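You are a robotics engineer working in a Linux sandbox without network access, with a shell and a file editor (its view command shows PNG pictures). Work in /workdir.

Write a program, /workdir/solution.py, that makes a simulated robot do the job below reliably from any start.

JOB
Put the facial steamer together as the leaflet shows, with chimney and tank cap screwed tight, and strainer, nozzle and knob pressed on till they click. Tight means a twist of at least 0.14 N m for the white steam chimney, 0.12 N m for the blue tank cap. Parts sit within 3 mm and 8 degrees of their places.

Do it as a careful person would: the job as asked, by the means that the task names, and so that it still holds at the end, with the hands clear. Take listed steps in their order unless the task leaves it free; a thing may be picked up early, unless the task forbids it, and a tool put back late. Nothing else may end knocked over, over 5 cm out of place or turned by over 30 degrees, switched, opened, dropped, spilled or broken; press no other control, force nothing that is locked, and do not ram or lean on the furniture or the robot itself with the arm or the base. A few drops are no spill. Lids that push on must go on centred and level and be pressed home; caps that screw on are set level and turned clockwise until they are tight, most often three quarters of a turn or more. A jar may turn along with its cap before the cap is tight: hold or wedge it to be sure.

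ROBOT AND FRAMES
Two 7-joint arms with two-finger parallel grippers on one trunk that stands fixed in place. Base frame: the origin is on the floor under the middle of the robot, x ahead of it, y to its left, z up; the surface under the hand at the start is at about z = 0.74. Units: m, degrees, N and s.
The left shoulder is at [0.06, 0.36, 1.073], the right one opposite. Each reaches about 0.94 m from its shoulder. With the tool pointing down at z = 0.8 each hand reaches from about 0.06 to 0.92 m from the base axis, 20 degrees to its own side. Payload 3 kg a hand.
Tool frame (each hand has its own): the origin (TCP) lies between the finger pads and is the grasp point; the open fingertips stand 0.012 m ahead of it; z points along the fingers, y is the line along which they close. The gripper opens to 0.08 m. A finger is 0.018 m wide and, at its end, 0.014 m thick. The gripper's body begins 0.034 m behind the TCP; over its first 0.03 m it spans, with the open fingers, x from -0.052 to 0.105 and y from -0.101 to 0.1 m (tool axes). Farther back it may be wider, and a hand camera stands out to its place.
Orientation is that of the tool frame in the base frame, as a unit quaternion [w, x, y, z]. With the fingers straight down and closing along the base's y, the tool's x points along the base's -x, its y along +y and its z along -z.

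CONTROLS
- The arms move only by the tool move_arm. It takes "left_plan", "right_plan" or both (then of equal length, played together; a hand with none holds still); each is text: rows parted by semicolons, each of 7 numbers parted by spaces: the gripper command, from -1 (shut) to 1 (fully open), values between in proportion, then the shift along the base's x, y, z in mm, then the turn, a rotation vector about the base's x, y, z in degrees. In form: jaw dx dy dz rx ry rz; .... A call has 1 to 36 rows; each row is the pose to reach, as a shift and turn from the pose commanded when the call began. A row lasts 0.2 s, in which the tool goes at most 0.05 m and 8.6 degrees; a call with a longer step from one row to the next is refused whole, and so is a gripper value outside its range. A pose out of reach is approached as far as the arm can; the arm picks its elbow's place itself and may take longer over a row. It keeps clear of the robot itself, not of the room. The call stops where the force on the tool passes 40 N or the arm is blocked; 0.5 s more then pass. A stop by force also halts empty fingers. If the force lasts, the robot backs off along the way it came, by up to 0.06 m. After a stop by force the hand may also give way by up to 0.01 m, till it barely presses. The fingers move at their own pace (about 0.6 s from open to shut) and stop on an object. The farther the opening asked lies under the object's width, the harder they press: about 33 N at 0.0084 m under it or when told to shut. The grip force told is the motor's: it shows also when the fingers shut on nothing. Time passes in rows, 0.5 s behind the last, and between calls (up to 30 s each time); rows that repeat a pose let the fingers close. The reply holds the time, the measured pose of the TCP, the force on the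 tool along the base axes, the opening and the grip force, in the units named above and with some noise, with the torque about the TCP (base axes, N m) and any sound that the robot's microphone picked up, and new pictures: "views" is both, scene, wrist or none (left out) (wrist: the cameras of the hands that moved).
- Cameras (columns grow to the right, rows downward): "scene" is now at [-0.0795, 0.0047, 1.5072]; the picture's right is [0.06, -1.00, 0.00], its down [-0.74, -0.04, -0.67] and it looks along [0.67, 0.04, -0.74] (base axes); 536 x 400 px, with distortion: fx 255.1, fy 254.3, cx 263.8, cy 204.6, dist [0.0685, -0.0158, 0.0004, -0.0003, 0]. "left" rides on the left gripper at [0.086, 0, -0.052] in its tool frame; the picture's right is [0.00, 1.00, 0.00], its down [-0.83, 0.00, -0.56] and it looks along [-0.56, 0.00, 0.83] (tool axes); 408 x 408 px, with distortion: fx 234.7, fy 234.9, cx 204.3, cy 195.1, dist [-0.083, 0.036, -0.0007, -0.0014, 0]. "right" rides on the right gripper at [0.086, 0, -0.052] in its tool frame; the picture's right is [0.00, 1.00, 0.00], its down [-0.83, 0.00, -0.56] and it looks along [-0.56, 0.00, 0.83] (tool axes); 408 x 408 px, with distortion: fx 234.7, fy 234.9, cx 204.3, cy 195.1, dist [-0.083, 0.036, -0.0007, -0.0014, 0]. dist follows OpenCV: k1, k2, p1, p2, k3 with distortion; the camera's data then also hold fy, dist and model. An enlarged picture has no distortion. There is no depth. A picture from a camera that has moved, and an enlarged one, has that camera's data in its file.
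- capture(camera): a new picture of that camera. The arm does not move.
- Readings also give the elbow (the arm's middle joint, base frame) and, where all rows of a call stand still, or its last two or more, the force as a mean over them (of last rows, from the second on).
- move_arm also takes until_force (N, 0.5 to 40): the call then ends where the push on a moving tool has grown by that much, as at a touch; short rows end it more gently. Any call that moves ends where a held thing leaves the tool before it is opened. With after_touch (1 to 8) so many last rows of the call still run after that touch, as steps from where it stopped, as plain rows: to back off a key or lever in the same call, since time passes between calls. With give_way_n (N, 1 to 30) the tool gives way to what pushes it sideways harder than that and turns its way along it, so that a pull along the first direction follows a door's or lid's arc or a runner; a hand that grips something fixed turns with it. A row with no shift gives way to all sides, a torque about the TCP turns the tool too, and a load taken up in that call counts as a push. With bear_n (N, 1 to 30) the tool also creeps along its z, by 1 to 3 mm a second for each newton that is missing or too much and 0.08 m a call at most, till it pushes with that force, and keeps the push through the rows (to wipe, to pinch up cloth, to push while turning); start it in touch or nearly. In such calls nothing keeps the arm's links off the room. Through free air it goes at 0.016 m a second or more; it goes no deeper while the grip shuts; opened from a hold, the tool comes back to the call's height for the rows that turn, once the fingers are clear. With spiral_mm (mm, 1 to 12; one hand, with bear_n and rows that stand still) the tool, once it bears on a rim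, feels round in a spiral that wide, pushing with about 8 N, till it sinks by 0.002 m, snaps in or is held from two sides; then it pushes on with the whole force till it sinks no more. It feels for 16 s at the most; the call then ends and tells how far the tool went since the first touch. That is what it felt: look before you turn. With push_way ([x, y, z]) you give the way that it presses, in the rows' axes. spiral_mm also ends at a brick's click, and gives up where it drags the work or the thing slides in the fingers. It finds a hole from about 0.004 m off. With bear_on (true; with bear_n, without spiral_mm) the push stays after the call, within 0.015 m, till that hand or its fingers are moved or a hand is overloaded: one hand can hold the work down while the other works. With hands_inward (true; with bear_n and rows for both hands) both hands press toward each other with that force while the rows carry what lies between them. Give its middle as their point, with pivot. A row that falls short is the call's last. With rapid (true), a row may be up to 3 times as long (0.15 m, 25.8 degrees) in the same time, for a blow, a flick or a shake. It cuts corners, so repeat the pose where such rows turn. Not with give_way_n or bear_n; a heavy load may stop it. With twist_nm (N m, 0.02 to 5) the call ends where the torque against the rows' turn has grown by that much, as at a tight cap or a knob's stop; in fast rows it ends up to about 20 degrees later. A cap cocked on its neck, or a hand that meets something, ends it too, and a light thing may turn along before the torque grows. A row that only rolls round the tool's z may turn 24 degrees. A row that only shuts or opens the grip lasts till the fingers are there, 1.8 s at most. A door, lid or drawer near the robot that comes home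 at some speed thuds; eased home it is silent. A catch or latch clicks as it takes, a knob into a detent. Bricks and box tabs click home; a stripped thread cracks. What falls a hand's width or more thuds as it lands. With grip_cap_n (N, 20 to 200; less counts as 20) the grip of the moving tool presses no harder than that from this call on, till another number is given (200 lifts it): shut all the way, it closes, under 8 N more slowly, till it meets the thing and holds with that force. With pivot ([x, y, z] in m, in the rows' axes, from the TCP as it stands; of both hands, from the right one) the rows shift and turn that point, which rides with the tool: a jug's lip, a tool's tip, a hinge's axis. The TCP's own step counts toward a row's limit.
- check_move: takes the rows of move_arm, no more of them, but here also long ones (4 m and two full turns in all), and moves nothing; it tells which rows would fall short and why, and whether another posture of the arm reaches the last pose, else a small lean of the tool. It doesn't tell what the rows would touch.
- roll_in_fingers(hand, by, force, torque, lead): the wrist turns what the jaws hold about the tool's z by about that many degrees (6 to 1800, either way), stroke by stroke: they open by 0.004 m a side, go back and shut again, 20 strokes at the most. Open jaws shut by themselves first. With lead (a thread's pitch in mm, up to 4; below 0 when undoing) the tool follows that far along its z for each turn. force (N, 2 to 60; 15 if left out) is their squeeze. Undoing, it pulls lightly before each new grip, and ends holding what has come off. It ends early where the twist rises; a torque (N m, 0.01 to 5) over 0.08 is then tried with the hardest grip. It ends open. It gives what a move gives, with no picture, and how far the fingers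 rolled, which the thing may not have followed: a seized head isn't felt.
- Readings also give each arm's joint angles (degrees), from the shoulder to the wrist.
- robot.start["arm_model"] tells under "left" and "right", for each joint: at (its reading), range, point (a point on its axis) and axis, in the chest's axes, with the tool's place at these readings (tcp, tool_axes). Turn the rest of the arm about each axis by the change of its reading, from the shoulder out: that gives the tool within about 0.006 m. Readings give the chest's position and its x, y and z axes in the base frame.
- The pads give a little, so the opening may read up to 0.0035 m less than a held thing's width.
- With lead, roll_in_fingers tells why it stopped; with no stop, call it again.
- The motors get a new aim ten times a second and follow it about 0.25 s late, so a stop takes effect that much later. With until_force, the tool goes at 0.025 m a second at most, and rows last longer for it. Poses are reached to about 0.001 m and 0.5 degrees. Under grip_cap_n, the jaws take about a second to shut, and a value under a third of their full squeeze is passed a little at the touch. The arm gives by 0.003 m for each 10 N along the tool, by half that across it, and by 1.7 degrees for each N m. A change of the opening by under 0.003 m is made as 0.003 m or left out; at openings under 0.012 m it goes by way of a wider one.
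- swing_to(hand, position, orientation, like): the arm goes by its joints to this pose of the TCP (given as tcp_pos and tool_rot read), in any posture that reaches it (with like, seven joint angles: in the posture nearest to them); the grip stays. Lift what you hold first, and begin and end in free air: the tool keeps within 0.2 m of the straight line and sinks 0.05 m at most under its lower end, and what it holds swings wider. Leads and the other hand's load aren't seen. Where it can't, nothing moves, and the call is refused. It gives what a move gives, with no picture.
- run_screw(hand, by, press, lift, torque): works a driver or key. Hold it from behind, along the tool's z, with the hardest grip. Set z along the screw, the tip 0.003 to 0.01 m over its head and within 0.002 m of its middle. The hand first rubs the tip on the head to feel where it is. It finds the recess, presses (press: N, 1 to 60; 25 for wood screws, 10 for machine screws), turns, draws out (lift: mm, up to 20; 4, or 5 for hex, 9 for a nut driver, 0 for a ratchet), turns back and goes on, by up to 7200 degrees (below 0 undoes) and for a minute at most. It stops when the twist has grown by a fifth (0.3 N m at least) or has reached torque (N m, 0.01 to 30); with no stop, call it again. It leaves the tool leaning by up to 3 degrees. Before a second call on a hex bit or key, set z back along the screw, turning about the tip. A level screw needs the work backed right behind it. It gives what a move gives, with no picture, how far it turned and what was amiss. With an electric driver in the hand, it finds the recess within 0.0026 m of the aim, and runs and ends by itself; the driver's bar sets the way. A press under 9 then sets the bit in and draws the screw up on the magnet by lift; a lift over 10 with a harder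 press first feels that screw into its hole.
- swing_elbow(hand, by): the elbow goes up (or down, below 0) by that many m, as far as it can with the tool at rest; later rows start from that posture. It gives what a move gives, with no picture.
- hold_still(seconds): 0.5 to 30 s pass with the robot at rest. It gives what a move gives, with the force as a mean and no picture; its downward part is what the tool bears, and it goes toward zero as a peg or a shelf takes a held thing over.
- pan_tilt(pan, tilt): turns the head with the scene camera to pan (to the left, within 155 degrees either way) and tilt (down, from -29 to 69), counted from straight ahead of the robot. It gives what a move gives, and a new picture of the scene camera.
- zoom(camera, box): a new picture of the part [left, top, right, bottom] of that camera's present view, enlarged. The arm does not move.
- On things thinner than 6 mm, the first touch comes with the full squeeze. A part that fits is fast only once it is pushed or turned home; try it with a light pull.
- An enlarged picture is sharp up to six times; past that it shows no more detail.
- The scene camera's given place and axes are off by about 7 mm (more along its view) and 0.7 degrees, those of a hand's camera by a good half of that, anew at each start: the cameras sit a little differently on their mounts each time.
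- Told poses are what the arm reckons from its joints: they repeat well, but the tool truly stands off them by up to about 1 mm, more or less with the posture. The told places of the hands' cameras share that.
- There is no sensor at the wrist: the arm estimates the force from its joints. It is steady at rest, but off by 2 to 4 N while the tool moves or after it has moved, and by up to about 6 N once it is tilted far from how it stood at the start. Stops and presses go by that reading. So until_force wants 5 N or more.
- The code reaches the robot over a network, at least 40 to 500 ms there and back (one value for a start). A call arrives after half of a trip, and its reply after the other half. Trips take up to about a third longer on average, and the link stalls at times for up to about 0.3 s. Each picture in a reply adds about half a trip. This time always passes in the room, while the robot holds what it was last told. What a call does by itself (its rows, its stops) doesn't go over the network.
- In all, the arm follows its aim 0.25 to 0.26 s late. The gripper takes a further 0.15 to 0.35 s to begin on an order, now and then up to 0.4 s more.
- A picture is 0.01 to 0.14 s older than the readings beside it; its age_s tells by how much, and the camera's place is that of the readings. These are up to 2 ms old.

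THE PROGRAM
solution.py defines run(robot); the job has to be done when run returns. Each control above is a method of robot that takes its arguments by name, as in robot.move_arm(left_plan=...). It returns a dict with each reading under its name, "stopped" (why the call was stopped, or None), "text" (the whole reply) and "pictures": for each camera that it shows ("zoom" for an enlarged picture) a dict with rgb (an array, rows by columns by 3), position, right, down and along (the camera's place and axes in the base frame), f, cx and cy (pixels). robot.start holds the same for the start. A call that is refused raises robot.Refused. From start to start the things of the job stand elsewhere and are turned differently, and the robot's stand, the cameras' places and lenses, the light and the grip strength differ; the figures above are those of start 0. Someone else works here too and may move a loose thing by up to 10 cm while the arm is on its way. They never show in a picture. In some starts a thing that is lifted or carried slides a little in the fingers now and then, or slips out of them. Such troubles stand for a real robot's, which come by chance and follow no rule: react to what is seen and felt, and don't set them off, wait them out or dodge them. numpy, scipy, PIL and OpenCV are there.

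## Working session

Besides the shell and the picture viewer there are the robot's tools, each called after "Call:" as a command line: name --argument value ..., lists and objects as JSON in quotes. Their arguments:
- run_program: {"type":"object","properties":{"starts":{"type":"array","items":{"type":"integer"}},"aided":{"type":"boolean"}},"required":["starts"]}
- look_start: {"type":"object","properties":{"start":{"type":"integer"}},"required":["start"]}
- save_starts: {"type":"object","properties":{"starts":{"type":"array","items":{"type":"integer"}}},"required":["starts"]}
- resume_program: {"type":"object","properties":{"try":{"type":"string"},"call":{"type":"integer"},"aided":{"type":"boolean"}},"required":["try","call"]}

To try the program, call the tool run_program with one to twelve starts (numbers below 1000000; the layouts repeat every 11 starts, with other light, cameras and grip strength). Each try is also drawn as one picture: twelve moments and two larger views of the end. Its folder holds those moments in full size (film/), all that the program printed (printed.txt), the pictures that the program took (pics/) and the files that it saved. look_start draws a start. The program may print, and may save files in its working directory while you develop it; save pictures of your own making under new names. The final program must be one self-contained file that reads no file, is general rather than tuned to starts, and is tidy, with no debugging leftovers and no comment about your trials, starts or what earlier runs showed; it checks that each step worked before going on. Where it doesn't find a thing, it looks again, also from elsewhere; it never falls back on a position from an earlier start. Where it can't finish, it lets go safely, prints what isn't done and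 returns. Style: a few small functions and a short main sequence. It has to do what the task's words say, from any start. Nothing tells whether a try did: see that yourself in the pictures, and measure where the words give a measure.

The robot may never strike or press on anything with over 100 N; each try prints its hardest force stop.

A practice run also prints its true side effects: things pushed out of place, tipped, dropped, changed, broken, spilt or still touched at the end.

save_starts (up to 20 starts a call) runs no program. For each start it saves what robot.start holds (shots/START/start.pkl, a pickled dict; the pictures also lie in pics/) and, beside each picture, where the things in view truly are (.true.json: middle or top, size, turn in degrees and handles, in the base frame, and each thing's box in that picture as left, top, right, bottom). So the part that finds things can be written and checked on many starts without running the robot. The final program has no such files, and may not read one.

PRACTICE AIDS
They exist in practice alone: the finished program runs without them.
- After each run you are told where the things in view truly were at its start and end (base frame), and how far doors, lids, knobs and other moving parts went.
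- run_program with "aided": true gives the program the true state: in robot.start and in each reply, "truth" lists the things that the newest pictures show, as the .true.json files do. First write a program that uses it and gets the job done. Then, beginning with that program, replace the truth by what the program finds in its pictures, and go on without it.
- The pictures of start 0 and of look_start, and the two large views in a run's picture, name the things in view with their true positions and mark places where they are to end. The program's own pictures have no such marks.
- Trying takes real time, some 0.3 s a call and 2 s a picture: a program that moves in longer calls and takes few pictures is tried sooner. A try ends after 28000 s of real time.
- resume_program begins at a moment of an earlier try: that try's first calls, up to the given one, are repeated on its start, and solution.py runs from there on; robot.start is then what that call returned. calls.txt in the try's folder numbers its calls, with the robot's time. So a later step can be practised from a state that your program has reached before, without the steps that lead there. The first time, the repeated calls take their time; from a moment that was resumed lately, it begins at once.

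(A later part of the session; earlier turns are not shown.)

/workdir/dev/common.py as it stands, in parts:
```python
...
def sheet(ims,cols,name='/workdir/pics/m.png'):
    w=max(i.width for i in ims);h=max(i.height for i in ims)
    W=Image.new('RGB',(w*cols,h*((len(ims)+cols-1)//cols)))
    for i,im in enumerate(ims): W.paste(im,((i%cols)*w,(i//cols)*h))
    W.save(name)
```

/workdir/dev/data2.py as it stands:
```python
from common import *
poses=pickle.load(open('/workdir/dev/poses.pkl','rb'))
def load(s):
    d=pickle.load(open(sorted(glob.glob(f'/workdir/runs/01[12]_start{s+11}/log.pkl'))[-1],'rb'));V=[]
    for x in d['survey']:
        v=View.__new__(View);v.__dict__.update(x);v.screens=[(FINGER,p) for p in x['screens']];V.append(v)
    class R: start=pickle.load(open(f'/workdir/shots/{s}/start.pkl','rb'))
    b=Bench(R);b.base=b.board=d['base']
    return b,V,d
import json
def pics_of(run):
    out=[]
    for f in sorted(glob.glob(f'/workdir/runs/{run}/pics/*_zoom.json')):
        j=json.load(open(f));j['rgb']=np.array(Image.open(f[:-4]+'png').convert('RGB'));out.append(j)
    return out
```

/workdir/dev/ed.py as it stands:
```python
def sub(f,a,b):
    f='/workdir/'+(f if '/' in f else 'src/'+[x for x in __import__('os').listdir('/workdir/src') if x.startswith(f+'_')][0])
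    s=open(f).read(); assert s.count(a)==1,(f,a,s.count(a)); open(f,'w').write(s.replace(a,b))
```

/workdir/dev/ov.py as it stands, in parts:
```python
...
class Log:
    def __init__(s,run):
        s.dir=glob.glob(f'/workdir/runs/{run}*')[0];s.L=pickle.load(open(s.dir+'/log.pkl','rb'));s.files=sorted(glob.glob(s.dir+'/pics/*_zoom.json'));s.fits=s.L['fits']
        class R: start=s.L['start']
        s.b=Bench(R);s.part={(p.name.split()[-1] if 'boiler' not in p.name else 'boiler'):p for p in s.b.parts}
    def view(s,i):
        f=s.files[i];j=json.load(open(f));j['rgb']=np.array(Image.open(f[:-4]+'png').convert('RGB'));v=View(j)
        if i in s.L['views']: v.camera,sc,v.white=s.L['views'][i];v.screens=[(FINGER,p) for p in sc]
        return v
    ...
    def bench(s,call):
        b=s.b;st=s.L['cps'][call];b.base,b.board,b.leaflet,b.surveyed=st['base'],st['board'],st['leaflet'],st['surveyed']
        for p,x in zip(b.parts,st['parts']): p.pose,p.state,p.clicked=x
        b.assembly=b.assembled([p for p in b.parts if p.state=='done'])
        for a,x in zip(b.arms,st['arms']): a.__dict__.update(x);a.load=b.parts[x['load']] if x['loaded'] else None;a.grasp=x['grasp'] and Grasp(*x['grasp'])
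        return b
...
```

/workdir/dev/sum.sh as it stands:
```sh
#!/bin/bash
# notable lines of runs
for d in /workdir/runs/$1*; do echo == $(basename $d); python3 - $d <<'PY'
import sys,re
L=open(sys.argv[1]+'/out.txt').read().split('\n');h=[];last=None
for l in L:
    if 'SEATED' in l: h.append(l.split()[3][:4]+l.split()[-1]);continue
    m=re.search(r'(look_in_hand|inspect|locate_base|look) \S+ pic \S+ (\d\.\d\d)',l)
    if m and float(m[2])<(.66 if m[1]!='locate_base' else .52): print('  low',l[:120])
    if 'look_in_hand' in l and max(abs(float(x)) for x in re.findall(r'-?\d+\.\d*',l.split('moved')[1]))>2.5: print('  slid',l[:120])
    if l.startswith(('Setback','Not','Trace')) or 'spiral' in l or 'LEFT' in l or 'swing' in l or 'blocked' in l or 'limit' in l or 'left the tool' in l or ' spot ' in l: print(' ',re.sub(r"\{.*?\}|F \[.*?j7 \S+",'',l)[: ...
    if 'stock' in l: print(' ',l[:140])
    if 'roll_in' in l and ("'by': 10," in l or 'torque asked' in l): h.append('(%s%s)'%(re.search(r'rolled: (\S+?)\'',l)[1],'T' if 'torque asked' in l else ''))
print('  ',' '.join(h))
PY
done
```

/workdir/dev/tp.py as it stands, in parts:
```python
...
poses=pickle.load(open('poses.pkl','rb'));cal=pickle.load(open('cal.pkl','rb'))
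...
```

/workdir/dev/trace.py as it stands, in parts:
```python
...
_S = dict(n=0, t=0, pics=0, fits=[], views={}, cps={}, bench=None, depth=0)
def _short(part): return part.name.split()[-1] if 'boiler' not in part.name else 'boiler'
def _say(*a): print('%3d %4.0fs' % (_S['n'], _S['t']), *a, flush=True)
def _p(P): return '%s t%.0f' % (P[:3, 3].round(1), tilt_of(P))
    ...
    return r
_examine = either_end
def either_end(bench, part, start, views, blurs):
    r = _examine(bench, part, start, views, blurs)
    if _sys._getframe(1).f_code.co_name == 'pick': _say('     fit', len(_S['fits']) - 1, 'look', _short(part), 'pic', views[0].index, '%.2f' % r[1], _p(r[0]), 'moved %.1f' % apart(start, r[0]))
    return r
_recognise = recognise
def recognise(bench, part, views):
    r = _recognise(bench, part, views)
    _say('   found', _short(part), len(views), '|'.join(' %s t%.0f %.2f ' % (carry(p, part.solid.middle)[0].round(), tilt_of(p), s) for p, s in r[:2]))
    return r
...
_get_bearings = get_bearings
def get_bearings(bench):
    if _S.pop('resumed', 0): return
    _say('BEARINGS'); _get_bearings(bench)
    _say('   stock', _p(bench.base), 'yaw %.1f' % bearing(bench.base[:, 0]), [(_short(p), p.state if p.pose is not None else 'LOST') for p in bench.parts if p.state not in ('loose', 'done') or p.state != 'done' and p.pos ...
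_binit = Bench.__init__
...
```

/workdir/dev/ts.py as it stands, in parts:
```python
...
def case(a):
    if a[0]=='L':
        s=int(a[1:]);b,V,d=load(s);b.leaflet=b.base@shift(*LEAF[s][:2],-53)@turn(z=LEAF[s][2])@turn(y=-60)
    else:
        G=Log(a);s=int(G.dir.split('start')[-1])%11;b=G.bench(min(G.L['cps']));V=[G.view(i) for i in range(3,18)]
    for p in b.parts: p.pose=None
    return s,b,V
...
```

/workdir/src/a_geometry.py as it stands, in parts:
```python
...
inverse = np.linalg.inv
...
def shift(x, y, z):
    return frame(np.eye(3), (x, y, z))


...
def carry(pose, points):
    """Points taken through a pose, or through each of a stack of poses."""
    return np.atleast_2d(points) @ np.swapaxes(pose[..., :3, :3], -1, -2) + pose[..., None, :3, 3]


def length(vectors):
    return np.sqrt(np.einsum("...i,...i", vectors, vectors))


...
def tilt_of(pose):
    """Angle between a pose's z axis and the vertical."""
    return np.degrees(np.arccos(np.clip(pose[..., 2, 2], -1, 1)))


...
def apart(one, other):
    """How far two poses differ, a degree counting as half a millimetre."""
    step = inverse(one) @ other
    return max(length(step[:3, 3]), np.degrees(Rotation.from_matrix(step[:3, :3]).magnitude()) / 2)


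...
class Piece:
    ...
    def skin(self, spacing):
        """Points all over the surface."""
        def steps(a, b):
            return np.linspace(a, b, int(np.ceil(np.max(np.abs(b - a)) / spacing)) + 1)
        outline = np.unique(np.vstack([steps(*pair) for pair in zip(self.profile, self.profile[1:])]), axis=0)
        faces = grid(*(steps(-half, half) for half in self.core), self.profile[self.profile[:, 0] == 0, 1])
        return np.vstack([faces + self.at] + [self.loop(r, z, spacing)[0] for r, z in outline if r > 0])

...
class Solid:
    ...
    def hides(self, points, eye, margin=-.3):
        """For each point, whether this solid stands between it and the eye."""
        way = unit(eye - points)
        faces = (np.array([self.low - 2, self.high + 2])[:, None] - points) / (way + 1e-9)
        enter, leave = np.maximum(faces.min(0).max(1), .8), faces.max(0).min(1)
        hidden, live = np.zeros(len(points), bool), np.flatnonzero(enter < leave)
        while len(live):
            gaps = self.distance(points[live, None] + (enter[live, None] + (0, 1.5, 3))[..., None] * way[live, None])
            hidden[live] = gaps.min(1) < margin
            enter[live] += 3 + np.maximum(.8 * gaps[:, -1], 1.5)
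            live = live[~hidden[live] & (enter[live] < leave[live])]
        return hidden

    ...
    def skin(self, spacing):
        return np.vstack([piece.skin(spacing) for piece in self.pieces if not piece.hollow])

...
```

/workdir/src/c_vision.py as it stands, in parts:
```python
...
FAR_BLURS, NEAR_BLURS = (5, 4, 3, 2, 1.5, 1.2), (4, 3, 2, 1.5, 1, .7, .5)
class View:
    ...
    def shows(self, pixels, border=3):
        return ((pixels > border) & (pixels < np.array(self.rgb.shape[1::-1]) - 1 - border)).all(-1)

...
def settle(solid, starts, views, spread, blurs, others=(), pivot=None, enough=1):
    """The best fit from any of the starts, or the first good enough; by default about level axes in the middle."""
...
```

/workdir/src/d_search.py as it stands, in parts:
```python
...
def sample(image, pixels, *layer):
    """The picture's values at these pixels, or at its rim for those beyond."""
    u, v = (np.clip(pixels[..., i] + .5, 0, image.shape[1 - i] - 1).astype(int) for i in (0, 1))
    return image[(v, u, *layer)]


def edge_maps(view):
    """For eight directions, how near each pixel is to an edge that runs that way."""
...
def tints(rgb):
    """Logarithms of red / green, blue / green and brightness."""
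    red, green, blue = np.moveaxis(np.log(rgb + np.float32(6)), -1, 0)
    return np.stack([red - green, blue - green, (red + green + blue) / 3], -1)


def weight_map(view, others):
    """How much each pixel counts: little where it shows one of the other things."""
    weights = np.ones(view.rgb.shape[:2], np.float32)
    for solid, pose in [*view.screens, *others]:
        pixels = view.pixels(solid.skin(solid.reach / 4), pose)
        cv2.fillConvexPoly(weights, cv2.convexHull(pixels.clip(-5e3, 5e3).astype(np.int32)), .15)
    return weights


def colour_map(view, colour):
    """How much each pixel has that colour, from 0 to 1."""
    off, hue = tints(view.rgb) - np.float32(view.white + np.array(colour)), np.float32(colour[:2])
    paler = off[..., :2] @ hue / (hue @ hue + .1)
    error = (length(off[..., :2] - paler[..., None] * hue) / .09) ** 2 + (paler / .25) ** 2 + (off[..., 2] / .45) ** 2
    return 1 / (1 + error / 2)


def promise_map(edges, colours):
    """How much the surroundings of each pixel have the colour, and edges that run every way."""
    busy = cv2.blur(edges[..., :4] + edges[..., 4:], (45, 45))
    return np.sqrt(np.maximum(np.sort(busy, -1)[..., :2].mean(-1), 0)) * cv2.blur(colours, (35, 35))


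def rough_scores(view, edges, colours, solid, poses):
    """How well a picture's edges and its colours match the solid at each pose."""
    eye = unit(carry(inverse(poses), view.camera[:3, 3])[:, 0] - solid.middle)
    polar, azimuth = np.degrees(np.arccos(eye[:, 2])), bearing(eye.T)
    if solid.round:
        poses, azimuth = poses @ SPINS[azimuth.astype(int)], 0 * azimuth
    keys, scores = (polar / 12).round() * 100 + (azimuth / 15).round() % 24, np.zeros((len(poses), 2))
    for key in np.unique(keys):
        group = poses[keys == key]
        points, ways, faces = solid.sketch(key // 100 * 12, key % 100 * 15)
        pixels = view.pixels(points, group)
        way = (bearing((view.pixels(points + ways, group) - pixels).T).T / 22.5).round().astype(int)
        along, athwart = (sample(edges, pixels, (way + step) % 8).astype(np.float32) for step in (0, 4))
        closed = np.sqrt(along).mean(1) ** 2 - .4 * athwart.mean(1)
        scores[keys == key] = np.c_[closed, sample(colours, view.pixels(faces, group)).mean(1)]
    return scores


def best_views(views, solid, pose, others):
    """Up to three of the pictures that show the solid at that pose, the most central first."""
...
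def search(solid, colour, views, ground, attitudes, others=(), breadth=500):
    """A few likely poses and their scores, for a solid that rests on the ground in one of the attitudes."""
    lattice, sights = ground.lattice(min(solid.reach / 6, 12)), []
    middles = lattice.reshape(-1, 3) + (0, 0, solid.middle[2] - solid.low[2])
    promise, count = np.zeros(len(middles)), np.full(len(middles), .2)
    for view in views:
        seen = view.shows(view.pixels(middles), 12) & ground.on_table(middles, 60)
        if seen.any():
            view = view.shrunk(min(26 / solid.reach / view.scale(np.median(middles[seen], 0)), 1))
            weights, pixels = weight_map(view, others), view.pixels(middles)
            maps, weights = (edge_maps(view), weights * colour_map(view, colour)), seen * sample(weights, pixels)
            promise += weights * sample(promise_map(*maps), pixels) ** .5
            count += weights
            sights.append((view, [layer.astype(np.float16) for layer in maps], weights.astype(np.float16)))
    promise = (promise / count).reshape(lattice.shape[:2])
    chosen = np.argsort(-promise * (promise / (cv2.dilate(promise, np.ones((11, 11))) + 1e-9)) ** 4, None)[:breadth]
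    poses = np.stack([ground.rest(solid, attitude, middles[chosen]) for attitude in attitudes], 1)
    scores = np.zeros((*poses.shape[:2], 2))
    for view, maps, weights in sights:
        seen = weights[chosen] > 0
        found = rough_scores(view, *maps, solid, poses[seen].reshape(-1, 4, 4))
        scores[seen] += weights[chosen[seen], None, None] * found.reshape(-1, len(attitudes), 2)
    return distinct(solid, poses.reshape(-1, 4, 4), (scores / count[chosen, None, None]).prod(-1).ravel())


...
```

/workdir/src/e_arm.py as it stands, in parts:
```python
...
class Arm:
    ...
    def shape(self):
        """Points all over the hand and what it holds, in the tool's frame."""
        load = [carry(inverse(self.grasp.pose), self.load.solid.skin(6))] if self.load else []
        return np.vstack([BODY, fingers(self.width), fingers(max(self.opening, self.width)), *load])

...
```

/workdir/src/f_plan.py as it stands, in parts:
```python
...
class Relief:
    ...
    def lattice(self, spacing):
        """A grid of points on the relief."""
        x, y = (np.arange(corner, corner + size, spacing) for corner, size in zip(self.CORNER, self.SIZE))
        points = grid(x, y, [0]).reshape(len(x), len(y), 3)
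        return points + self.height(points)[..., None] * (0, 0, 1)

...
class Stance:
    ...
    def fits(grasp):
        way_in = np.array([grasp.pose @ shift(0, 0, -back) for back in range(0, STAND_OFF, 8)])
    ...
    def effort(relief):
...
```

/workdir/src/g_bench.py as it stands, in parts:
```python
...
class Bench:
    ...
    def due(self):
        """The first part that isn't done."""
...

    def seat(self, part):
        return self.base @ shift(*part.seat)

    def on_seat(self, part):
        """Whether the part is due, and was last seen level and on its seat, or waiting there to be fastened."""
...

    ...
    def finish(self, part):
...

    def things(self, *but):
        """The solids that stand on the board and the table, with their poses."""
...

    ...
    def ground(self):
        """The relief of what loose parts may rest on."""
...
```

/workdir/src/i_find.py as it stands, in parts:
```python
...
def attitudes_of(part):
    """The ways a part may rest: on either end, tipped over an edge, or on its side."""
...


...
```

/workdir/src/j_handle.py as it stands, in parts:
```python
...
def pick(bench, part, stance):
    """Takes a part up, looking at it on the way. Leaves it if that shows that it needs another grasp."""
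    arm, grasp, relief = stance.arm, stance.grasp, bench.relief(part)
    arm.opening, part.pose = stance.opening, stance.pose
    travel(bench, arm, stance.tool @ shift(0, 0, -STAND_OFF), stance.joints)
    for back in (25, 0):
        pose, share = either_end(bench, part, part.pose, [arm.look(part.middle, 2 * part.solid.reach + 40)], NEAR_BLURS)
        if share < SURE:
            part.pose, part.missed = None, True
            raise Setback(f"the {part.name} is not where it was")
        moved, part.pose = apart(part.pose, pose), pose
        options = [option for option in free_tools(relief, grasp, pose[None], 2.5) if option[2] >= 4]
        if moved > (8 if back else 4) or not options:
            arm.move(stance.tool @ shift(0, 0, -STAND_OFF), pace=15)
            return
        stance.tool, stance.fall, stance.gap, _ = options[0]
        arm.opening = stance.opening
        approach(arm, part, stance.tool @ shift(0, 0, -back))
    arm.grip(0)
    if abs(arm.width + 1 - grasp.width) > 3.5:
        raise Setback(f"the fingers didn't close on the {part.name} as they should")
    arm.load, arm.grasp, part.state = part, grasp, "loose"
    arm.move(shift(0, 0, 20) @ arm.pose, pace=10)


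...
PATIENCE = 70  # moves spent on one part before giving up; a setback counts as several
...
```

```bash
cd /workdir; dev/sum.sh 017_start33 | cut -c1-150 | grep -v stock; grep "found filter\|found boiler\|PICK" runs/017_start36/out.txt | head -20 | cut -c1-150
```

```text
== 017_start33
  Setback: TEST flipped
  159  429s PUT chimney spot [451.9   5.  775.4] t100 l lean-49 z74 w42 tilt51 gap12 fall0 cost1.6 tool [378.3   4.9 764.4]
  167  452s      width 80.2 LEFT
  176  471s PUT chimney spot [405.    5.  836.1] t180 r lean132 z12 w62 tilt48 gap12 fall0 cost0.9 tool [406.3   2.6 823.9]
  Setback: TEST flipped
  297  841s PUT chimney spot [371.9 -28.1 775.4] t100 l lean132 z13 w62 tilt35 gap12 fall0 cost0.5 tool [381.1 -19.6 774.6]
  347 1002s PUT basket spot [444.4   9.4 754.3] t79 l lean-72 z26 w35 tilt7 gap12 fall0 cost0.0 tool [426.7  -8.4 761.9]
  360 1027s PUT basket spot [444.4   9.4 754.3] t79 l lean-72 z26 w35 tilt7 gap12 fall0 cost0.0 tool [426.6  -8.4 761.7]
  373 1052s PUT basket spot [444.4   9.4 754.3] t79 l lean-71 z26 w35 tilt8 gap12 fall0 cost0.0 tool [427.   -8.2 762.6]
  386 1078s PUT basket spot [444.4   9.4 754.3] t79 l lean-72 z25 w35 tilt7 gap12 fall0 cost0.0 tool [427.2  -7.8 762.3]
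  Setback: TEST flipped
  475 1330s PUT nozzle spot [442.4  10.  765. ] t74 l lean-24 z28 w44 tilt51 gap12 fall0 cost1.0 tool [416.4  10.5 774.7]
  low 481 1346s      fit 1097 look nozzle pic 164 0.33 [407.1   2.7 768.3] t99 moved 87.5
  Setback: the pink steam nozzle is not where it was
  542 1544s      width 68.0 LEFT
  545 1553s      width 68.0 LEFT
  550 1565s      width 68.0 LEFT
  553 1574s      width 68.0 LEFT
  Setback: TEST flipped
  slid 642 1823s      fit 1452 look_in_hand strainer pic [224] 0.78 moved [ 0.6 -0.3 -2.8] [ 1.9 -0.3  0.1]
  642 1823s PUT strainer spot [440.    4.4 777.1] t165 r lean134 z1 w22 tilt31 gap12 fall0 cost1.9 tool [439.4  -0.8 777.1]
  Setback: TEST flipped
  690 1952s      width 42.9 LEFT
  699 1989s PUT strainer spot [423.5   0.  762.6] t106 r lean155 z7 w22 tilt49 gap12 fall0 cost1.4 tool [431.2  -0.2 762.9]
  706 2010s      width 42.9 LEFT
  733 2069s PUT cap spot [435.   -8.1 757.6] t74 r lean-24 z24 w36 tilt50 gap12 fall0 cost1.0 tool [435.   14.1 767. ]
  740 2085s      width 52.4 LEFT
  750 2115s PUT cap spot [435.    1.5 771.4] t165 l lean144 z13 w36 tilt21 gap12 fall0 cost0.3 tool [435.1   8.1 760.1]
  Setback: TEST flipped
  810 2293s      width 52.1 LEFT
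  819 2325s PUT cap spot [421.9   5.  764.8] t106 r lean155 z2 w36 tilt49 gap12 fall0 cost1.0 tool [424.3   4.9 767.5]
  low 825 2341s      fit 1746 look cap pic 285 0.37 [431.6   5.7 757.5] t90 moved 85.4
  Setback: the blue tank cap is not where it was
  slid 926 2709s      fit 1944 look_in_hand knob pic [318] 0.76 moved [ 0.1 -0.  -0.1] [-0.  -2.8  0. ]
  926 2709s PUT knob spot [448.4  -0.  754.1] t74 r lean60 z15 w28 tilt14 gap12 fall0 cost0.1 tool [435.2   0.  760.9]
  933 2724s      width 44.1 LEFT
  942 2742s PUT knob spot [448.7  -0.  754.6] t90 r lean83 z10 w28 tilt7 gap12 fall0 cost0.0 tool [438.4  -0.1 756.5]
  955 2767s PUT knob spot [448.7  -0.  754.6] t90 r lean83 z10 w28 tilt7 gap12 fall0 cost0.0 tool [439.    0.  757.8]
  Setback: TEST flipped
  1008 2917s      width 43.3 LEFT
  1036 2993s PUT cup spot [449.3  14.3 756.3] t90 r lean72 z32 w32 tilt18 gap12 fall0 cost0.1 tool [426.8  -8.2 759. ]
  1050 3030s PUT cup spot [438.7   3.7 783.8] t165 l lean-108 z8 w32 tilt57 gap12 fall0 cost1.3 tool [435.4   0.3 776.4]
  Setback: TEST flipped
  1127 3214s PUT hood spot [373.1 -26.9 762.8] t68 l lean-0 z78 w3 tilt68 gap12 fall0 cost1.8 tool [387.1  48.5 815.1]
  1141 3253s PUT hood spot [392.5  -7.5 833.1] t165 r lean108 z10 w51 tilt57 gap12 fall0 cost1.5 tool [396.3  -3.8 824.2]
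  Setback: TEST flipped
  1152 3273s       swing_to r  [ 319.7 -467.8 1216.4]   []
  1199 3408s PUT hood spot [427.9  27.9 811.7] t106 l lean-120 z9 w51 tilt19 gap12 fall0 cost0.2 tool [421.9  20.7 812. ]
  low 1205 3423s      fit 2234 look hood pic 406 0.24 [419.5  37.6 764.1] t68 moved 49.4
  Setback: the flared face hood is not where it was
   boil0.7 filt0.9 ring-0.8 chim4.2 (42.0T) (10.0) (0.0T) chim0.1 bask0.6 ston1.2 nozz0.9 tank0.5 stra1.3 cap2.6 (63.0T) (0.0T) cap0.4 knob1.7 cup0.4 
 45   84s    found filter 15  [499. 124. 779.] t0 0.37 | [ 477. -238.  773.] t15 0.11 
 45   84s    found boiler 15  [748.  14. 772.] t0 0.27 | [749.  14. 773.] t180 0.23 
 45   84s PICK boiler [748.2  14.  748. ] t0 l lean-0 z51 w44 tilt0 gap12 fall0 cost0.2 cpu 94
 90  197s    found boiler 15  [697.  39. 816.] t0 0.27 | [697.  39. 816.] t0 0.24 
 90  197s PICK boiler [697.1  39.1 792.1] t0 l lean-0 z51 w44 tilt0 gap12 fall0 cost0.1 cpu 128
104  250s PICK filter [499.3 124.2 747.7] t0 l lean-0 z60 w14 tilt0 gap12 fall0 cost0.3 cpu 134
149  337s    found filter 15  [ 478. -220.  760.] t90 0.03 | [611.  52. 810.] t90 0.02 
149  337s    found filter 15  [ 478. -220.  760.] t90 0.03 | [611.  52. 810.] t90 0.02 
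154  368s    found filter 2  [ 480. -221.  762.] t85 0.03 | [ 484. -253.  765.] t90 0.03 
159  387s    found filter 2  [653. 102. 769.] t93 0.01 | [641.  80. 796.] t90 0.01 
164  404s    found filter 2  [ 774. -396.  765.] t90 0.02 | [ 745. -419.  765.] t90 0.02 
195  469s    found filter 15  [604.  32. 823.] t0 0.12 | [609.  46. 809.] t90 0.05 
195  469s    found filter 15  [604.  32. 823.] t0 0.12 | [609.  46. 809.] t90 0.05 
201  512s    found filter 2  [610.  50. 809.] t90 0.04 | [638.  97. 806.] t90 0.02 
206  529s    found filter 2  [ 482. -223.  759.] t91 0.04 | [ 485. -252.  765.] t90 0.03 
211  548s    found filter 2  [803. 178. 765.] t90 0.01 | [ 752. -139.  769.] t91 0.01 
245  628s    found filter 15  [725. 359. 772.] t25 0.02 | [834. 180. 758.] t90 0.01 
245  628s    found filter 15  [725. 359. 772.] t25 0.02 | [834. 180. 758.] t90 0.01 
249  668s    found filter 2  [672. 324. 760.] t76 0.04 | [764. 350. 782.] t26 0.02 
253  679s    found filter 2  [814. 174. 761.] t90 0.01 | [968. 235. 760.] t80 0.01 
```

```bash
cd /workdir && grep -n "boiler" runs/017_start33/out.txt | head -24 | cut -c1-150; awk '$1>=535 && $1<=600' runs/017_start33/out.txt | cut -c1-150 | head -30; grep "found" runs/017_start33/out.txt | awk '$1>150' | grep -v " 2  " | awk '{print $4}' | sort | uniq -c; grep stock runs/017_start33/out.txt | cut -c1-120
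```

```text
12: 45   78s    found boiler 15  [402. 333. 764.] t173 0.28 | [402. 333. 762.] t6 0.22 
31: 94  227s    found boiler 15  [403. 333. 765.] t0 0.30 | [403. 333. 765.] t0 0.25 
42:107  305s PICK boiler [403.5 332.9 740.9] t0 l lean-0 z51 w44 tilt0 gap12 fall0 cost2.2 cpu 226
43:110  328s      fit 476 look boiler pic 45 0.84 [403.8 333.8 740.4] t0 moved 1.1
44:112  331s      fit 480 look boiler pic 46 0.82 [403.7 333.7 740.6] t0 moved 0.3
46:117  341s      fit 481 look_in_hand boiler pic [47] 0.83 moved [-0.4  0.1  0.3] [0.2 0.4 0. ]
48:117  341s PUT boiler seat [653.7  56.7 769. ] t0 l lean-0 z51 w44 tilt1 gap12 fall0 cost0.0 tool [653.7  56.8 819.7]
51:122  350s      fit 484 inspect boiler pic [48] 0.76 moved [-0.5  1.1  0.7] [0.7 0.  0. ]
52:122  350s SEATED boiler height 0.7
536 1518s    found knob 2  [ 484. -133.  753.] t22 0.39 | [ 483. -132.  754.] t17 0.24 
536 1518s    stock [633.4  11.2 793.3] t0 yaw -3.6 [] cpu 793
536 1518s PICK nozzle [432.1  10.6 766.6] t99 l lean-120 z4 w52 tilt23 gap12 fall0 cost2.5 cpu 795
539 1538s      fit 1284 look nozzle pic 188 0.88 [430.9  11.  768.9] t99 moved 2.6
541 1542s      fit 1288 look nozzle pic 189 0.91 [409.7  10.1 774.1] t97 moved 82.3
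542 1544s      width 68.0 LEFT
542 1544s PICK nozzle [409.7  10.1 774.1] t97 l lean156 z2 w52 tilt60 gap12 fall0 cost2.8 cpu 799
544 1551s      fit 1292 look nozzle pic 190 0.85 [431.   10.7 767.5] t99 moved 82.3
545 1553s      width 68.0 LEFT
545 1553s PICK nozzle [431.   10.7 767.5] t99 l lean-120 z4 w52 tilt23 gap12 fall0 cost2.5 cpu 801
547 1559s      fit 1296 look nozzle pic 191 0.88 [430.9  11.  768.8] t99 moved 1.4
549 1562s      fit 1300 look nozzle pic 192 0.91 [409.5   9.3 773.9] t97 moved 81.9
550 1565s      width 68.0 LEFT
550 1565s PICK nozzle [409.5   9.3 773.9] t97 l lean156 z2 w52 tilt59 gap12 fall0 cost2.6 cpu 805
552 1572s      fit 1304 look nozzle pic 193 0.84 [431.1  10.7 767.3] t99 moved 81.9
553 1574s      width 68.0 LEFT
553 1574s BEARINGS
589 1642s      fit 1305 locate_base base6 pic [208] 0.58 moved [ 0.2 -0.2  0.2] [0.  0.2 0. ]
589 1642s    found strainer 15  [ 509. -317.  762.] t77 0.22 | [ 509. -318.  759.] t105 0.11 
589 1642s    found knob 15  [ 484. -133.  754.] t32 0.26 | [ 483. -132.  751.] t166 0.11 
589 1642s    found nozzle 15  [415.   6. 758.] t12 0.07 | [415.  10. 762.] t105 0.07 
595 1692s    found nozzle 2  [414.  10. 764.] t99 0.30 | [418.   6. 761.] t11 0.15 
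595 1692s    found strainer 15  [ 509. -317.  762.] t77 0.22 | [ 509. -318.  759.] t105 0.11 
600 1713s    found strainer 2  [ 512. -316.  760.] t84 0.33 | [ 503. -312.  767.] t75 0.14 
600 1713s    stock [633.5  11.1 793.5] t0 yaw -3.6 [] cpu 921
600 1713s PICK nozzle [432.   10.5 766.9] t99 r lean-60 z26 w44 tilt40 gap12 fall0 cost1.2 cpu 924
      2 basket
      3 cap
      4 chimney
     11 cup
      3 hood
     11 knob
      2 nozzle
      9 strainer
      6 vial
 58  152s    stock [637.3   9.9 793.9] t0 yaw 0.2 [] cpu 114
107  305s    stock [636.    9.5 792.9] t0 yaw -0.6 [] cpu 220
287  796s    stock [637.1   9.2 792.8] t0 yaw 0.2 [] cpu 459
437 1222s    stock [633.5  11.1 792.7] t0 yaw -3.6 [] cpu 622
536 1518s    stock [633.4  11.2 793.3] t0 yaw -3.6 [] cpu 793
600 1713s    stock [633.5  11.1 793.5] t0 yaw -3.6 [] cpu 921
687 1933s    stock [634.7  11.2 794.6] t0 yaw -3.1 [] cpu 1081
805 2274s    stock [633.7  11.7 792.5] t0 yaw -3.4 [] cpu 1288
880 2509s    stock [633.6  11.5 792.7] t0 yaw -3.2 [] cpu 1477
1004 2899s    stock [633.4  11.4 792.8] t0 yaw -3.8 [] cpu 1701
1090 3106s    stock [633.7  11.2 792.9] t0 yaw -3.3 [] cpu 1847
1190 3374s    stock [635.1  11.1 794. ] t0 yaw -2.9 [] cpu 2008
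1247 3540s    stock [633.6  11.4 792.6] t0 yaw -3.3 [] cpu 2171
```

```bash
cd /workdir/dev && python3 ov.py 017_start33 1282 1286 1287 1288
```

```text
(no output)
```

View /workdir/pics/m.png

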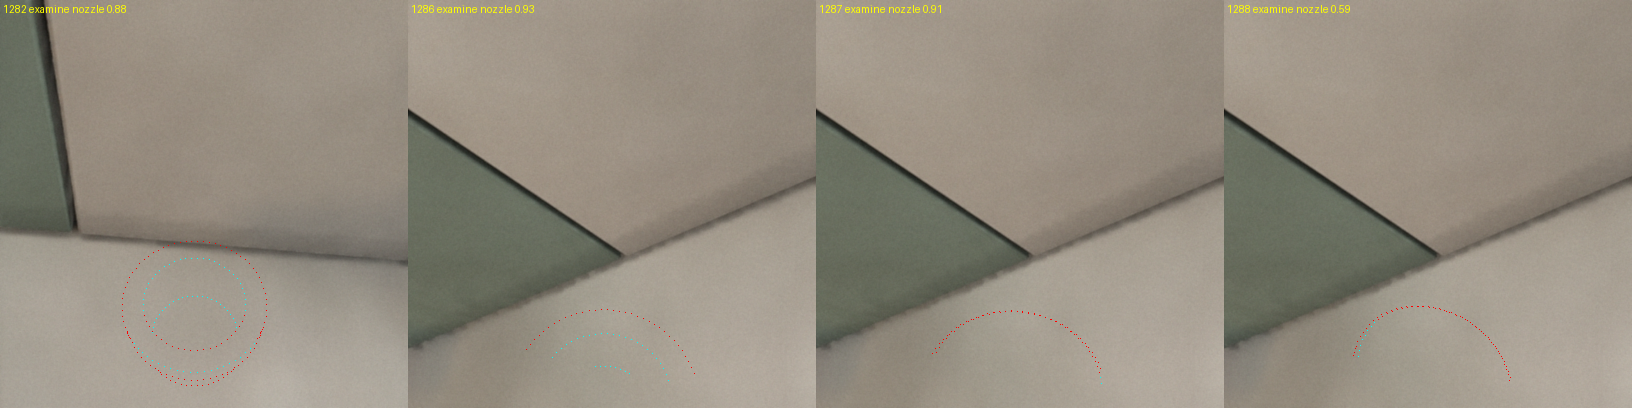

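```bash
cd /workdir/dev && sed -i "s|s.files=sorted(glob.glob(s.dir+'/pics/\*_zoom.json'))|s.files=sorted(glob.glob(s.dir+'/pics/*_zoom.json'),key=lambda f:int(os.path.basename(f).split('_')[0]))|" ov.py && python3 ov.py 017_start33 1282 1286 1287 1288
```

```text
(no output)
```

View /workdir/pics/m.png

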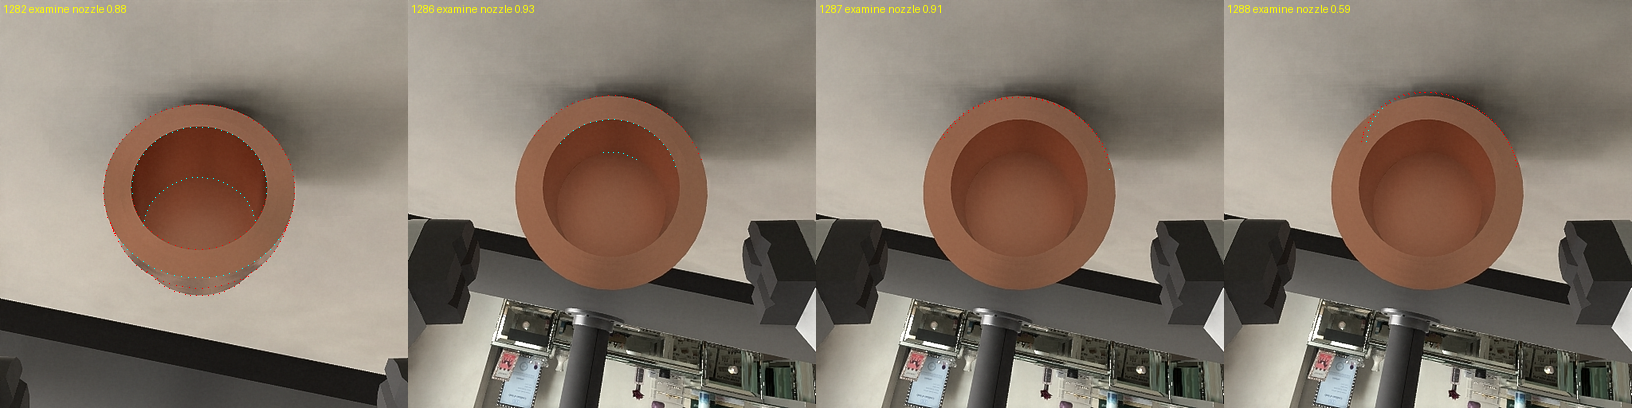

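```bash
cd /workdir/dev && python3 - <<'EOF'
from ed import sub
sub('a','''        enter, leave = np.maximum(faces.min(0).max(1), .8), faces.max(0).min(1)
''','''        enter, leave = np.maximum(faces.min(0).max(1), .8), np.minimum(faces.max(0).min(1), length(eye - points))
''')
sub('d','''def weight_map(view, others):
    """How much each pixel counts: little where it shows one of the other things."""
    weights = np.ones(view.rgb.shape[:2], np.float32)
    for solid, pose in [*view.screens, *others]:
        pixels = view.pixels(solid.skin(solid.reach / 4), pose)
        cv2.fillConvexPoly(weights, cv2.convexHull(pixels.clip(-5e3, 5e3).astype(np.int32)), .15)
    return weights
''','''def height_map(view, others):
    """For each pixel, how tall the tallest of the other things is that it shows."""
    heights = np.zeros(view.rgb.shape[:2], np.float32)
    hulls = [carry(pose, piece.skin(solid.reach / 4)) for solid, pose in [*view.screens, *others]
             for piece in solid.pieces if not piece.hollow]
    for points in sorted(hulls, key=lambda points: points[:, 2].max()):
        cv2.fillConvexPoly(heights, cv2.convexHull(view.pixels(points).clip(-5e3, 5e3).astype(np.int32)), points[:, 2].max())
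    return heights


def weights_at(heights, pixels, floors):
    """How much these pixels tell of things standing on these floors: little if they show something taller."""
    return np.where(sample(heights, pixels) > floors + 4, .15, 1)
''')
sub('d','''def rough_scores(view, edges, colours, solid, poses):''','''def rough_scores(view, edges, colours, heights, solid, poses):''')
sub('d','''        scores[keys == key] = np.c_[closed, sample(colours, view.pixels(faces, group)).mean(1)]
''','''        pixels, floors = view.pixels(faces, group), carry(group, solid.skin(solid.reach))[..., 2].min(1)
        scores[keys == key] = np.c_[closed, (sample(colours, pixels) * weights_at(heights, pixels, floors[:, None])).mean(1)]
''')
sub('d','''            weights, pixels = weight_map(view, others), view.pixels(middles)
            maps, weights = (edge_maps(view), weights * colour_map(view, colour)), seen * sample(weights, pixels)
            promise += weights * sample(promise_map(*maps), pixels) ** .5
            count += weights
            sights.append((view, [layer.astype(np.float16) for layer in maps], weights.astype(np.float16)))
''','''            maps, pixels = (edge_maps(view), colour_map(view, colour), height_map(view, others)), view.pixels(middles)
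            weights = seen * weights_at(maps[2], pixels, lattice[..., 2].ravel())
            promise += weights ** 1.5 * sample(promise_map(*maps[:2]), pixels) ** .5
            count += weights
            sights.append((view, [layer.astype(np.float16) for layer in maps], weights.astype(np.float16)))
''')
sub('j','''    for back in (25, 0):
        pose, share = either_end(bench''','''    for back, check in ((25, either_end), (0, examine)):
        pose, share = check(bench''')
sub('j','''                get_bearings(bench)
            in_doubt = False
''','''                get_bearings(bench)
                effort[due] += PATIENCE // 4 * (due.pose is None)
            in_doubt = False
''')
sub('dev/trace.py','''_examine = either_end
def either_end(bench, part, start, views, blurs):
    r = _examine(bench, part, start, views, blurs)
    if _sys._getframe(1).f_code.co_name == 'pick': _say('     fit', len(_S['fits']) - 1, 'look', _short(part), 'pic', views[0].index, '%.2f' % r[1], _p(r[0]), 'moved %.1f' % apart(start, r[0]))
    return r
''','''def _looks(f):
    def g(bench, part, start, views, blurs):
        r = f(bench, part, start, views, blurs)
        if _sys._getframe(1).f_code.co_name == 'pick': _say('     fit', len(_S['fits']) - 1, 'look', _short(part), 'pic', views[0].index, '%.2f' % r[1], _p(r[0]), 'moved %.1f' % apart(start, r[0]))
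        return r
    return g
either_end, examine = _looks(either_end), _looks(examine)
''')
EOF
cat > t11.py <<'EOF'
from ov import *
G=Log('017_start36');cps=sorted(G.L['cps']);b=G.bench(max(c for c in cps if c<149));p=G.part['filter'];p.pose=None
sets=[]
for f in G.fits:
    if f['by']=='locate_base' and len(f['views'])>5 and f['n']>140: sets.append(f['views'])
for s in sets[:3]:
    V=[G.view(i) for i in s];t0=time.time()
    print([(carry(q,p.solid.middle)[0].round().tolist(),round(tilt_of(q)),round(float(m),2)) for q,m in recognise(b,p,V)[:3]],time.time()-t0)
for f in G.fits:
    if f['n']==201: print([(carry(q,p.solid.middle)[0].round().tolist(),round(tilt_of(q)),round(float(m),2)) for q,m in recognise(b,p,[G.view(i) for i in (f['views'] if len(f['views'])==2 else [])])[:3]],f['views']);break
EOF
python3 t11.py
```

```text
[([603.0, 32.0, 825.0], 0, 0.4), ([618.0, 34.0, 810.0], 90, 0.08), ([610.0, 20.0, 811.0], 90, 0.07)] 7.8062427043914795
[([604.0, 32.0, 823.0], 0, 0.45), ([612.0, 42.0, 811.0], 90, 0.09), ([595.0, 38.0, 824.0], 180, 0.07)] 7.833925724029541
[([605.0, 32.0, 825.0], 0, 0.4), ([610.0, 24.0, 822.0], 90, 0.09), ([596.0, 32.0, 813.0], 173, 0.09)] 7.90799355506897
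[([605.0, 32.0, 825.0], 0, 0.45), ([598.0, 41.0, 830.0], 177, 0.11), ([615.0, 19.0, 822.0], 90, 0.1)] [77, 78]
```

```bash
cd /workdir/dev && python3 -m cProfile -s cumtime t11.py | grep -E "recognise|search|height_map|rough_scores|examine|skin|\(rest\)|edge_maps|ground|hides|\(fit\)" | head -16 | cut -c1-130
```

```text
        4    0.008    0.002   43.245   10.811 i_find.py:104(recognise)
       28    0.012    0.000   24.975    0.892 i_find.py:84(examine)
       96    0.603    0.006   23.000    0.240 c_vision.py:72(fit)
        4    0.145    0.036   16.444    4.111 d_search.py:86(search)
    24207    2.294    0.000    9.771    0.000 a_geometry.py:196(hides)
       47    0.046    0.001    5.928    0.126 d_search.py:28(height_map)
     1378    0.226    0.000    5.820    0.004 a_geometry.py:131(skin)
       47    0.387    0.008    5.103    0.109 d_search.py:57(rough_scores)
       32    0.001    0.000    2.376    0.074 g_bench.py:46(ground)
       47    0.404    0.009    1.767    0.038 d_search.py:11(edge_maps)
     2814    0.903    0.000    1.471    0.001 d_search.py:5(sample)
     2040    0.185    0.000    1.284    0.001 d_search.py:69(<genexpr>)
       47    0.170    0.004    0.966    0.021 d_search.py:51(promise_map)
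       20    0.002    0.000    0.876    0.044 d_search.py:76(best_views)
     8442    0.297    0.000    0.568    0.000 d_search.py:7(<genexpr>)
       47    0.322    0.007    0.546    0.012 d_search.py:43(colour_map)
```

```bash
cd /workdir/dev && python3 - <<'EOF'
from ed import sub
sub('a','''    def skin(self, spacing):
        """Points all over the surface."""''','''    @lru_cache(256)
    def skin(self, spacing):
        """Points all over the surface."""''')
EOF
(nohup python3 ts.py L0 L1 L2 L3 L4 L5 014_start24 016_start34 > a.txt 2>&1 &); (nohup python3 ts.py L6 L7 L8 L9 L10 015_start29 016_start35 016_start31 > b.txt 2>&1 &); sleep 575; cat a.txt b.txt
```

```text
L0 139s vial T0.23 T0.16 f0.13 f0.11 f0.08 | strainer T0.22 f0.10 f0.09 f0.08 f0.08
L1 148s cup T0.23 T0.21 T0.08 T0.05 T0.05 | strainer T0.23 T0.14 f0.11 f0.08 f0.05
L2 169s chimney T0.23 f0.06 f0.04 f0.04 f0.01 | boiler T0.18 T0.14 f0.12 f0.12 f0.09 | cap T0.23 T0.15 T0.05 T0.05 T0.05 | basket T0.22 T0.14 T0.13 T0.05 T0.04 | strainer T0.17 T0.09 f0.08 f0.08 f0.08 | knob T0.19 T0.10 f0.10 f0.08 f0.04
L6 129s WRONG basket 0.32 d3 a12 | boiler T0.22 T0.22 f0.11 f0.09 f0.08 | strainer T0.19 T0.09 T0.06 f0.06 f0.03
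L7 119s strainer T0.19 f0.10 f0.08 f0.06 f0.05
L8 190s WRONG filter 0.25 d10 a3 | (false vial 0.13) | hood T0.18 T0.12 f0.04 f0.04 f0.02 | ring T0.16 T0.16 T0.11 f0.10 f0.06 | vial f0.13 T0.12 f0.11 T0.10 f0.07 | basket T0.11 T0.11 T0.10 T0.06 T0.04 | strainer T0.15 f0.10 f0.09 T0.07 f0.07 | stone T0.24 T0.21 T0.06 T0.05 T0.04
L9 124s strainer T0.12 f0.11 f0.09 f0.08 f0.07
```

```bash
cd /workdir/dev && cat > t12.py <<'EOF'
# shares of parts at empty seats, against shares when they are there
from ov import *
import collections
E=collections.defaultdict(list);T=collections.defaultdict(list)
for run in sys.argv[1:]:
  G=Log(run);cps=sorted(G.L['cps']);names=list(G.part)
  for k,f in enumerate(G.fits):
    if f['by']=='inspect':
        T[f['name']].append(round(float(f['share']),2));i=names.index(f['name'])+1
        if i<14 and f['share']>.6:
            b=G.bench(max(c for c in cps if c<f['n']));b.finish(G.part[f['name']]);p=b.parts[i];seat=G.fits[k-1]['pose']@shift(*p.seat);v=G.view(f['views'][0])
            if v.shows(v.pixels(carry(seat,p.solid.middle)),30).all():
                pose,sh=settle(p.solid,[seat@shift(0,0,h) for h in (0,4,8,12)],[v],(1,1,3,2,2,1),NEAR_BLURS[2:],b.things(p));p.pose=pose
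                E[names[i]].append('%.2f%s'%(sh,'!' if b.on_seat(p) else ''))
for n in names: print(n,T[n],*E[n])
EOF
python3 t12.py 016_start31 016_start33 016_start34 016_start36 015_start27; sleep 200; cat a.txt b.txt | grep -v "^L[012]\|^L[6789]"
```

```text
boiler [0.79, 0.74, 0.74, 0.78, 0.75]
filter [0.84, 0.85, 0.75, 0.8, 0.74] 0.37 0.36 0.35 0.43 0.41
ring [0.84, 0.88, 0.82, 0.84, 0.83] 0.75 0.71 0.70 0.63 0.73
chimney [0.82, 0.78, 0.83, 0.76, 0.75, 0.72, 0.82, 0.81, 0.85, 0.74] 0.20 0.36 0.37 0.33 0.27
basket [0.84, 0.83, 0.81, 0.84, 0.8] 0.62 0.45! 0.62 0.33 0.20 0.39 0.72 0.43 0.90 0.33
stone [0.89, 0.87, 0.85, 0.87, 0.91] 0.51 0.38 0.55 0.56! 0.48!
nozzle [0.89, 0.86, 0.84, 0.87, 0.86] 0.44 0.29 0.45 0.25 0.52
tank [0.67, 0.67, 0.65, 0.73, 0.69] 0.15! 0.09 0.13
strainer [0.75, 0.77, 0.77, 0.83, 0.76] 0.43! 0.36! 0.39 0.44 0.29!
cap [0.82, 0.81, 0.77, 0.75, 0.74, 0.79, 0.83, 0.81, 0.75, 0.76] 0.38! 0.42 0.44 0.37! 0.26!
knob [0.85, 0.84, 0.87, 0.88, 0.88] 0.19! 0.16! 0.15! 0.11 0.13! 0.22! 0.15! 0.17! 0.15!
cup [0.85, 0.84, 0.83, 0.88, 0.84] 0.35! 0.31! 0.28! 0.33 0.37
vial [0.82, 0.75, 0.74, 0.83, 0.87, 0.77]
hood [0.84, 0.81, 0.77, 0.86, 0.62]
L3 185s tank T0.24 T0.22 T0.08 T0.03 T0.03 | vial T0.20 f0.13 f0.12 f0.10 f0.05 | strainer T0.22 T0.13 T0.13 f0.09 f0.02
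L4 143s WRONG cup 0.42 d2 a177 | basket T0.23 T0.14 T0.07 T0.06 T0.04
```

```bash
cd /workdir && grep -h "fit .* inspect" runs/01[3-7]*/out.txt | awk '{print $9, $6}' | sort | head -12 | tr '\n' ';'; echo; grep -h "fit .* look " runs/01[3-7]*/out.txt | awk '{print $9, $6}' | sort | head -16 | tr '\n' ';'; echo;  grep -h "fit .* look_in_hand " runs/01[3-7]*/out.txt | awk '{print $9, $6}' | sort | head -12 | tr '\n' ';'; sleep 330; cd dev;  cat a.txt b.txt | grep -v "^L[01234] \|^L[6789]"
```

```text
0.62 hood;0.65 tank;0.66 chimney;0.67 cup;0.67 tank;0.67 tank;0.67 tank;0.67 tank;0.68 tank;0.68 tank;0.69 tank;0.69 tank;
0.14 boiler;0.21 boiler;0.22 filter;0.24 hood;0.25 boiler;0.33 nozzle;0.37 cap;0.51 knob;0.62 knob;0.62 tank;0.66 tank;0.68 knob;0.68 strainer;0.69 strainer;0.69 tank;0.70 tank;
0.50 vial;0.54 filter;0.59 filter;0.63 tank;0.63 tank;0.65 chimney;0.65 tank;0.65 tank;0.65 tank;0.66 chimney;0.67 tank;0.67 tank;L5 148s vial T0.22 T0.16 f0.14 f0.12 f0.11 | strainer T0.15 f0.10 f0.07 T0.07 f0.06
014_start24 195s boiler T0.23 T0.20 f0.06 f0.03 f0.02 | cup T0.22 T0.19 f0.08 T0.06 T0.04 | basket T0.20 T0.12 T0.06 T0.05 T0.04 | strainer T0.18 T0.10 T0.09 f0.08 f0.03 | knob T0.17 f0.13 f0.10 f0.06 f0.05
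L10 202s (false knob 0.15) | tank T0.19 T0.17 T0.03 f0.03 f0.03 | boiler T0.16 T0.16 f0.11 f0.10 f0.04 | vial T0.15 f0.13 f0.12 f0.10 f0.05 | strainer T0.22 T0.12 f0.08 T0.08 T0.07 | knob f0.13 f0.11 f0.11 f0.08 f0.08
015_start29 192s (false strainer 0.07) | tank T0.22 T0.15 T0.05 f0.04 f0.02 | nozzle T0.23 T0.10 T0.08 f0.08 T0.06 | basket T0.18 T0.13 T0.07 T0.06 T0.05 | strainer T0.11 f0.07 f0.06 f0.05 f0.03 | knob T0.20 f0.11 f0.08 f0.07 f0.07
016_start35 189s boiler T0.17 T0.16 f0.04 f0.04 f0.03 | vial T0.23 T0.13 f0.08 f0.08 f0.05 | basket T0.17 T0.15 T0.11 T0.05 T0.04 | strainer T0.21 T0.10 f0.07 f0.06 f0.04 | knob T0.16 T0.13 f0.09 f0.09 f0.06
```

```bash
cd /workdir/dev && cat > t13.py <<'EOF'
from ts import *
for a in sys.argv[1:]:
    c,n=a.split(':');s,b,V=case(c)
    for p in b.parts: p.pose=poses[s][p.name]
    p=[p for p in b.parts if SHORT[p.name]==n][0];print(a,carry(inverse(b.base),p.middle)[0].round(),round(tilt_of(p.pose)));p.pose=None
    print('  rough',[(carry(inverse(b.base)@q,p.solid.middle)[0].round().astype(int).tolist(),round(tilt_of(q)),round(float(m),2)) for q,m in search(p.solid,p.colour,V,b.ground(),attitudes_of(p),b.things(p))])
    print('  fine ',[(carry(inverse(b.base)@q,p.solid.middle)[0].round().astype(int).tolist(),round(tilt_of(q)),round(float(m),2)) for q,m in recognise(b,p,V)])
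EOF
python3 t13.py L10:knob L8:vial L9:strainer 015_start29:strainer; cat a.txt b.txt | grep ^016_start3[14]
```

```text
L10:knob [ -72. -225.  -36.] 1
  rough [([220, 234, -39], 90, 0.2), ([2, 44, 23], 12, 0.19), ([-48, -17, 8], 180, 0.15), ([6, 48, 20], 180, 0.15), ([-166, 255, -39], 90, 0.14)]
  fine  [([-168, 258, -40], 90, 0.14), ([-45, -13, 7], 180, 0.11), ([215, 235, -33], 91, 0.11), ([3, 48, 22], 168, 0.08), ([1, 46, 20], 0, 0.08)]
L8:vial [-112. -116.  -17.] 0
  rough [([-116, -122, -17], 0, 0.18), ([-56, -13, 29], 12, 0.16), ([-6, 36, 41], 32, 0.14), ([5, 47, 22], 90, 0.13), ([-116, -117, -17], 180, 0.13)]
  fine  [([-55, -14, 30], 19, 0.13), ([-116, -120, -11], 6, 0.12), ([-7, 35, 40], 29, 0.11), ([-114, -123, -18], 175, 0.1), ([5, 47, 23], 90, 0.07)]
L9:strainer [109. -82. -34.] 83
  rough [([-50, -15, 18], 12, 0.18), ([108, -83, -33], 84, 0.17), ([14, -62, 11], 84, 0.15), ([-3, 36, 31], 32, 0.15), ([-50, -15, 16], 180, 0.14)]
  fine  [([108, -82, -34], 84, 0.12), ([-1, 38, 28], 36, 0.11), ([11, -61, 11], 73, 0.09), ([-49, -14, 16], 165, 0.08), ([-50, -14, 16], 0, 0.07)]
015_start29:strainer [ 108. -291.  -31.] 82
  rough [([1, 45, 31], 32, 0.14), ([-42, -409, -41], 84, 0.13), ([-29, 412, -41], 84, 0.12), ([108, -289, -33], 84, 0.12), ([-50, -11, 16], 180, 0.12)]
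  fine  [([107, -291, -33], 84, 0.11), ([-42, -404, -45], 82, 0.07), ([-3, 45, 33], 37, 0.07), ([-47, -10, 16], 180, 0.05), ([-27, 407, -40], 84, 0.03)]
```

```bash
cd /workdir/dev && grep "found knob" ../runs/016_start32/out.txt | head -3; cat >> t13.py <<'EOF'
    P=poses[s][p.name];near=best_views(V,p.solid,P,b.things(p));print(examine(b,p,P,near,FAR_BLURS)[1]);ims=[]
    for v in V:
        u=v.pixels(carry(P,p.solid.middle))[0]
        if v.shows(u): ims.append(Image.fromarray(v.rgb).crop((int(u[0])-40,int(u[1])-40,int(u[0])+40,int(u[1])+40)).resize((240,240),Image.BICUBIC));print(u,colour_map(v,p.colour)[int(u[1]),int(u[0])],tints(v.rgb)[int(u[1]),int(u[0])]-v.white)
    sheet(ims,len(ims))
EOF
python3 t13.py L10:knob
```

```text
 45   82s    found knob 15  [ 564. -214.  758.] t0 0.47 | [ 564. -214.  758.] t180 0.35 
L10:knob [ -72. -225.  -36.] 1
  rough [([220, 234, -39], 90, 0.2), ([2, 44, 23], 12, 0.19), ([-48, -17, 8], 180, 0.15), ([6, 48, 20], 180, 0.15), ([-166, 255, -39], 90, 0.14)]
  fine  [([-168, 258, -40], 90, 0.14), ([-45, -13, 7], 180, 0.11), ([215, 235, -33], 91, 0.11), ([3, 48, 22], 168, 0.08), ([1, 46, 20], 0, 0.08)]
0.6897849842661526
[365.4  297.56] 0.82785064 [-0.03  0.01 -1.35]
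[196.91 144.74] 0.7249432 [-0.    0.04 -1.43]
[198.73 294.73] 0.81513387 [-0.01  0.   -1.4 ]
[ 34.94 293.95] 0.7284783 [ 0.    0.01 -1.48]
```

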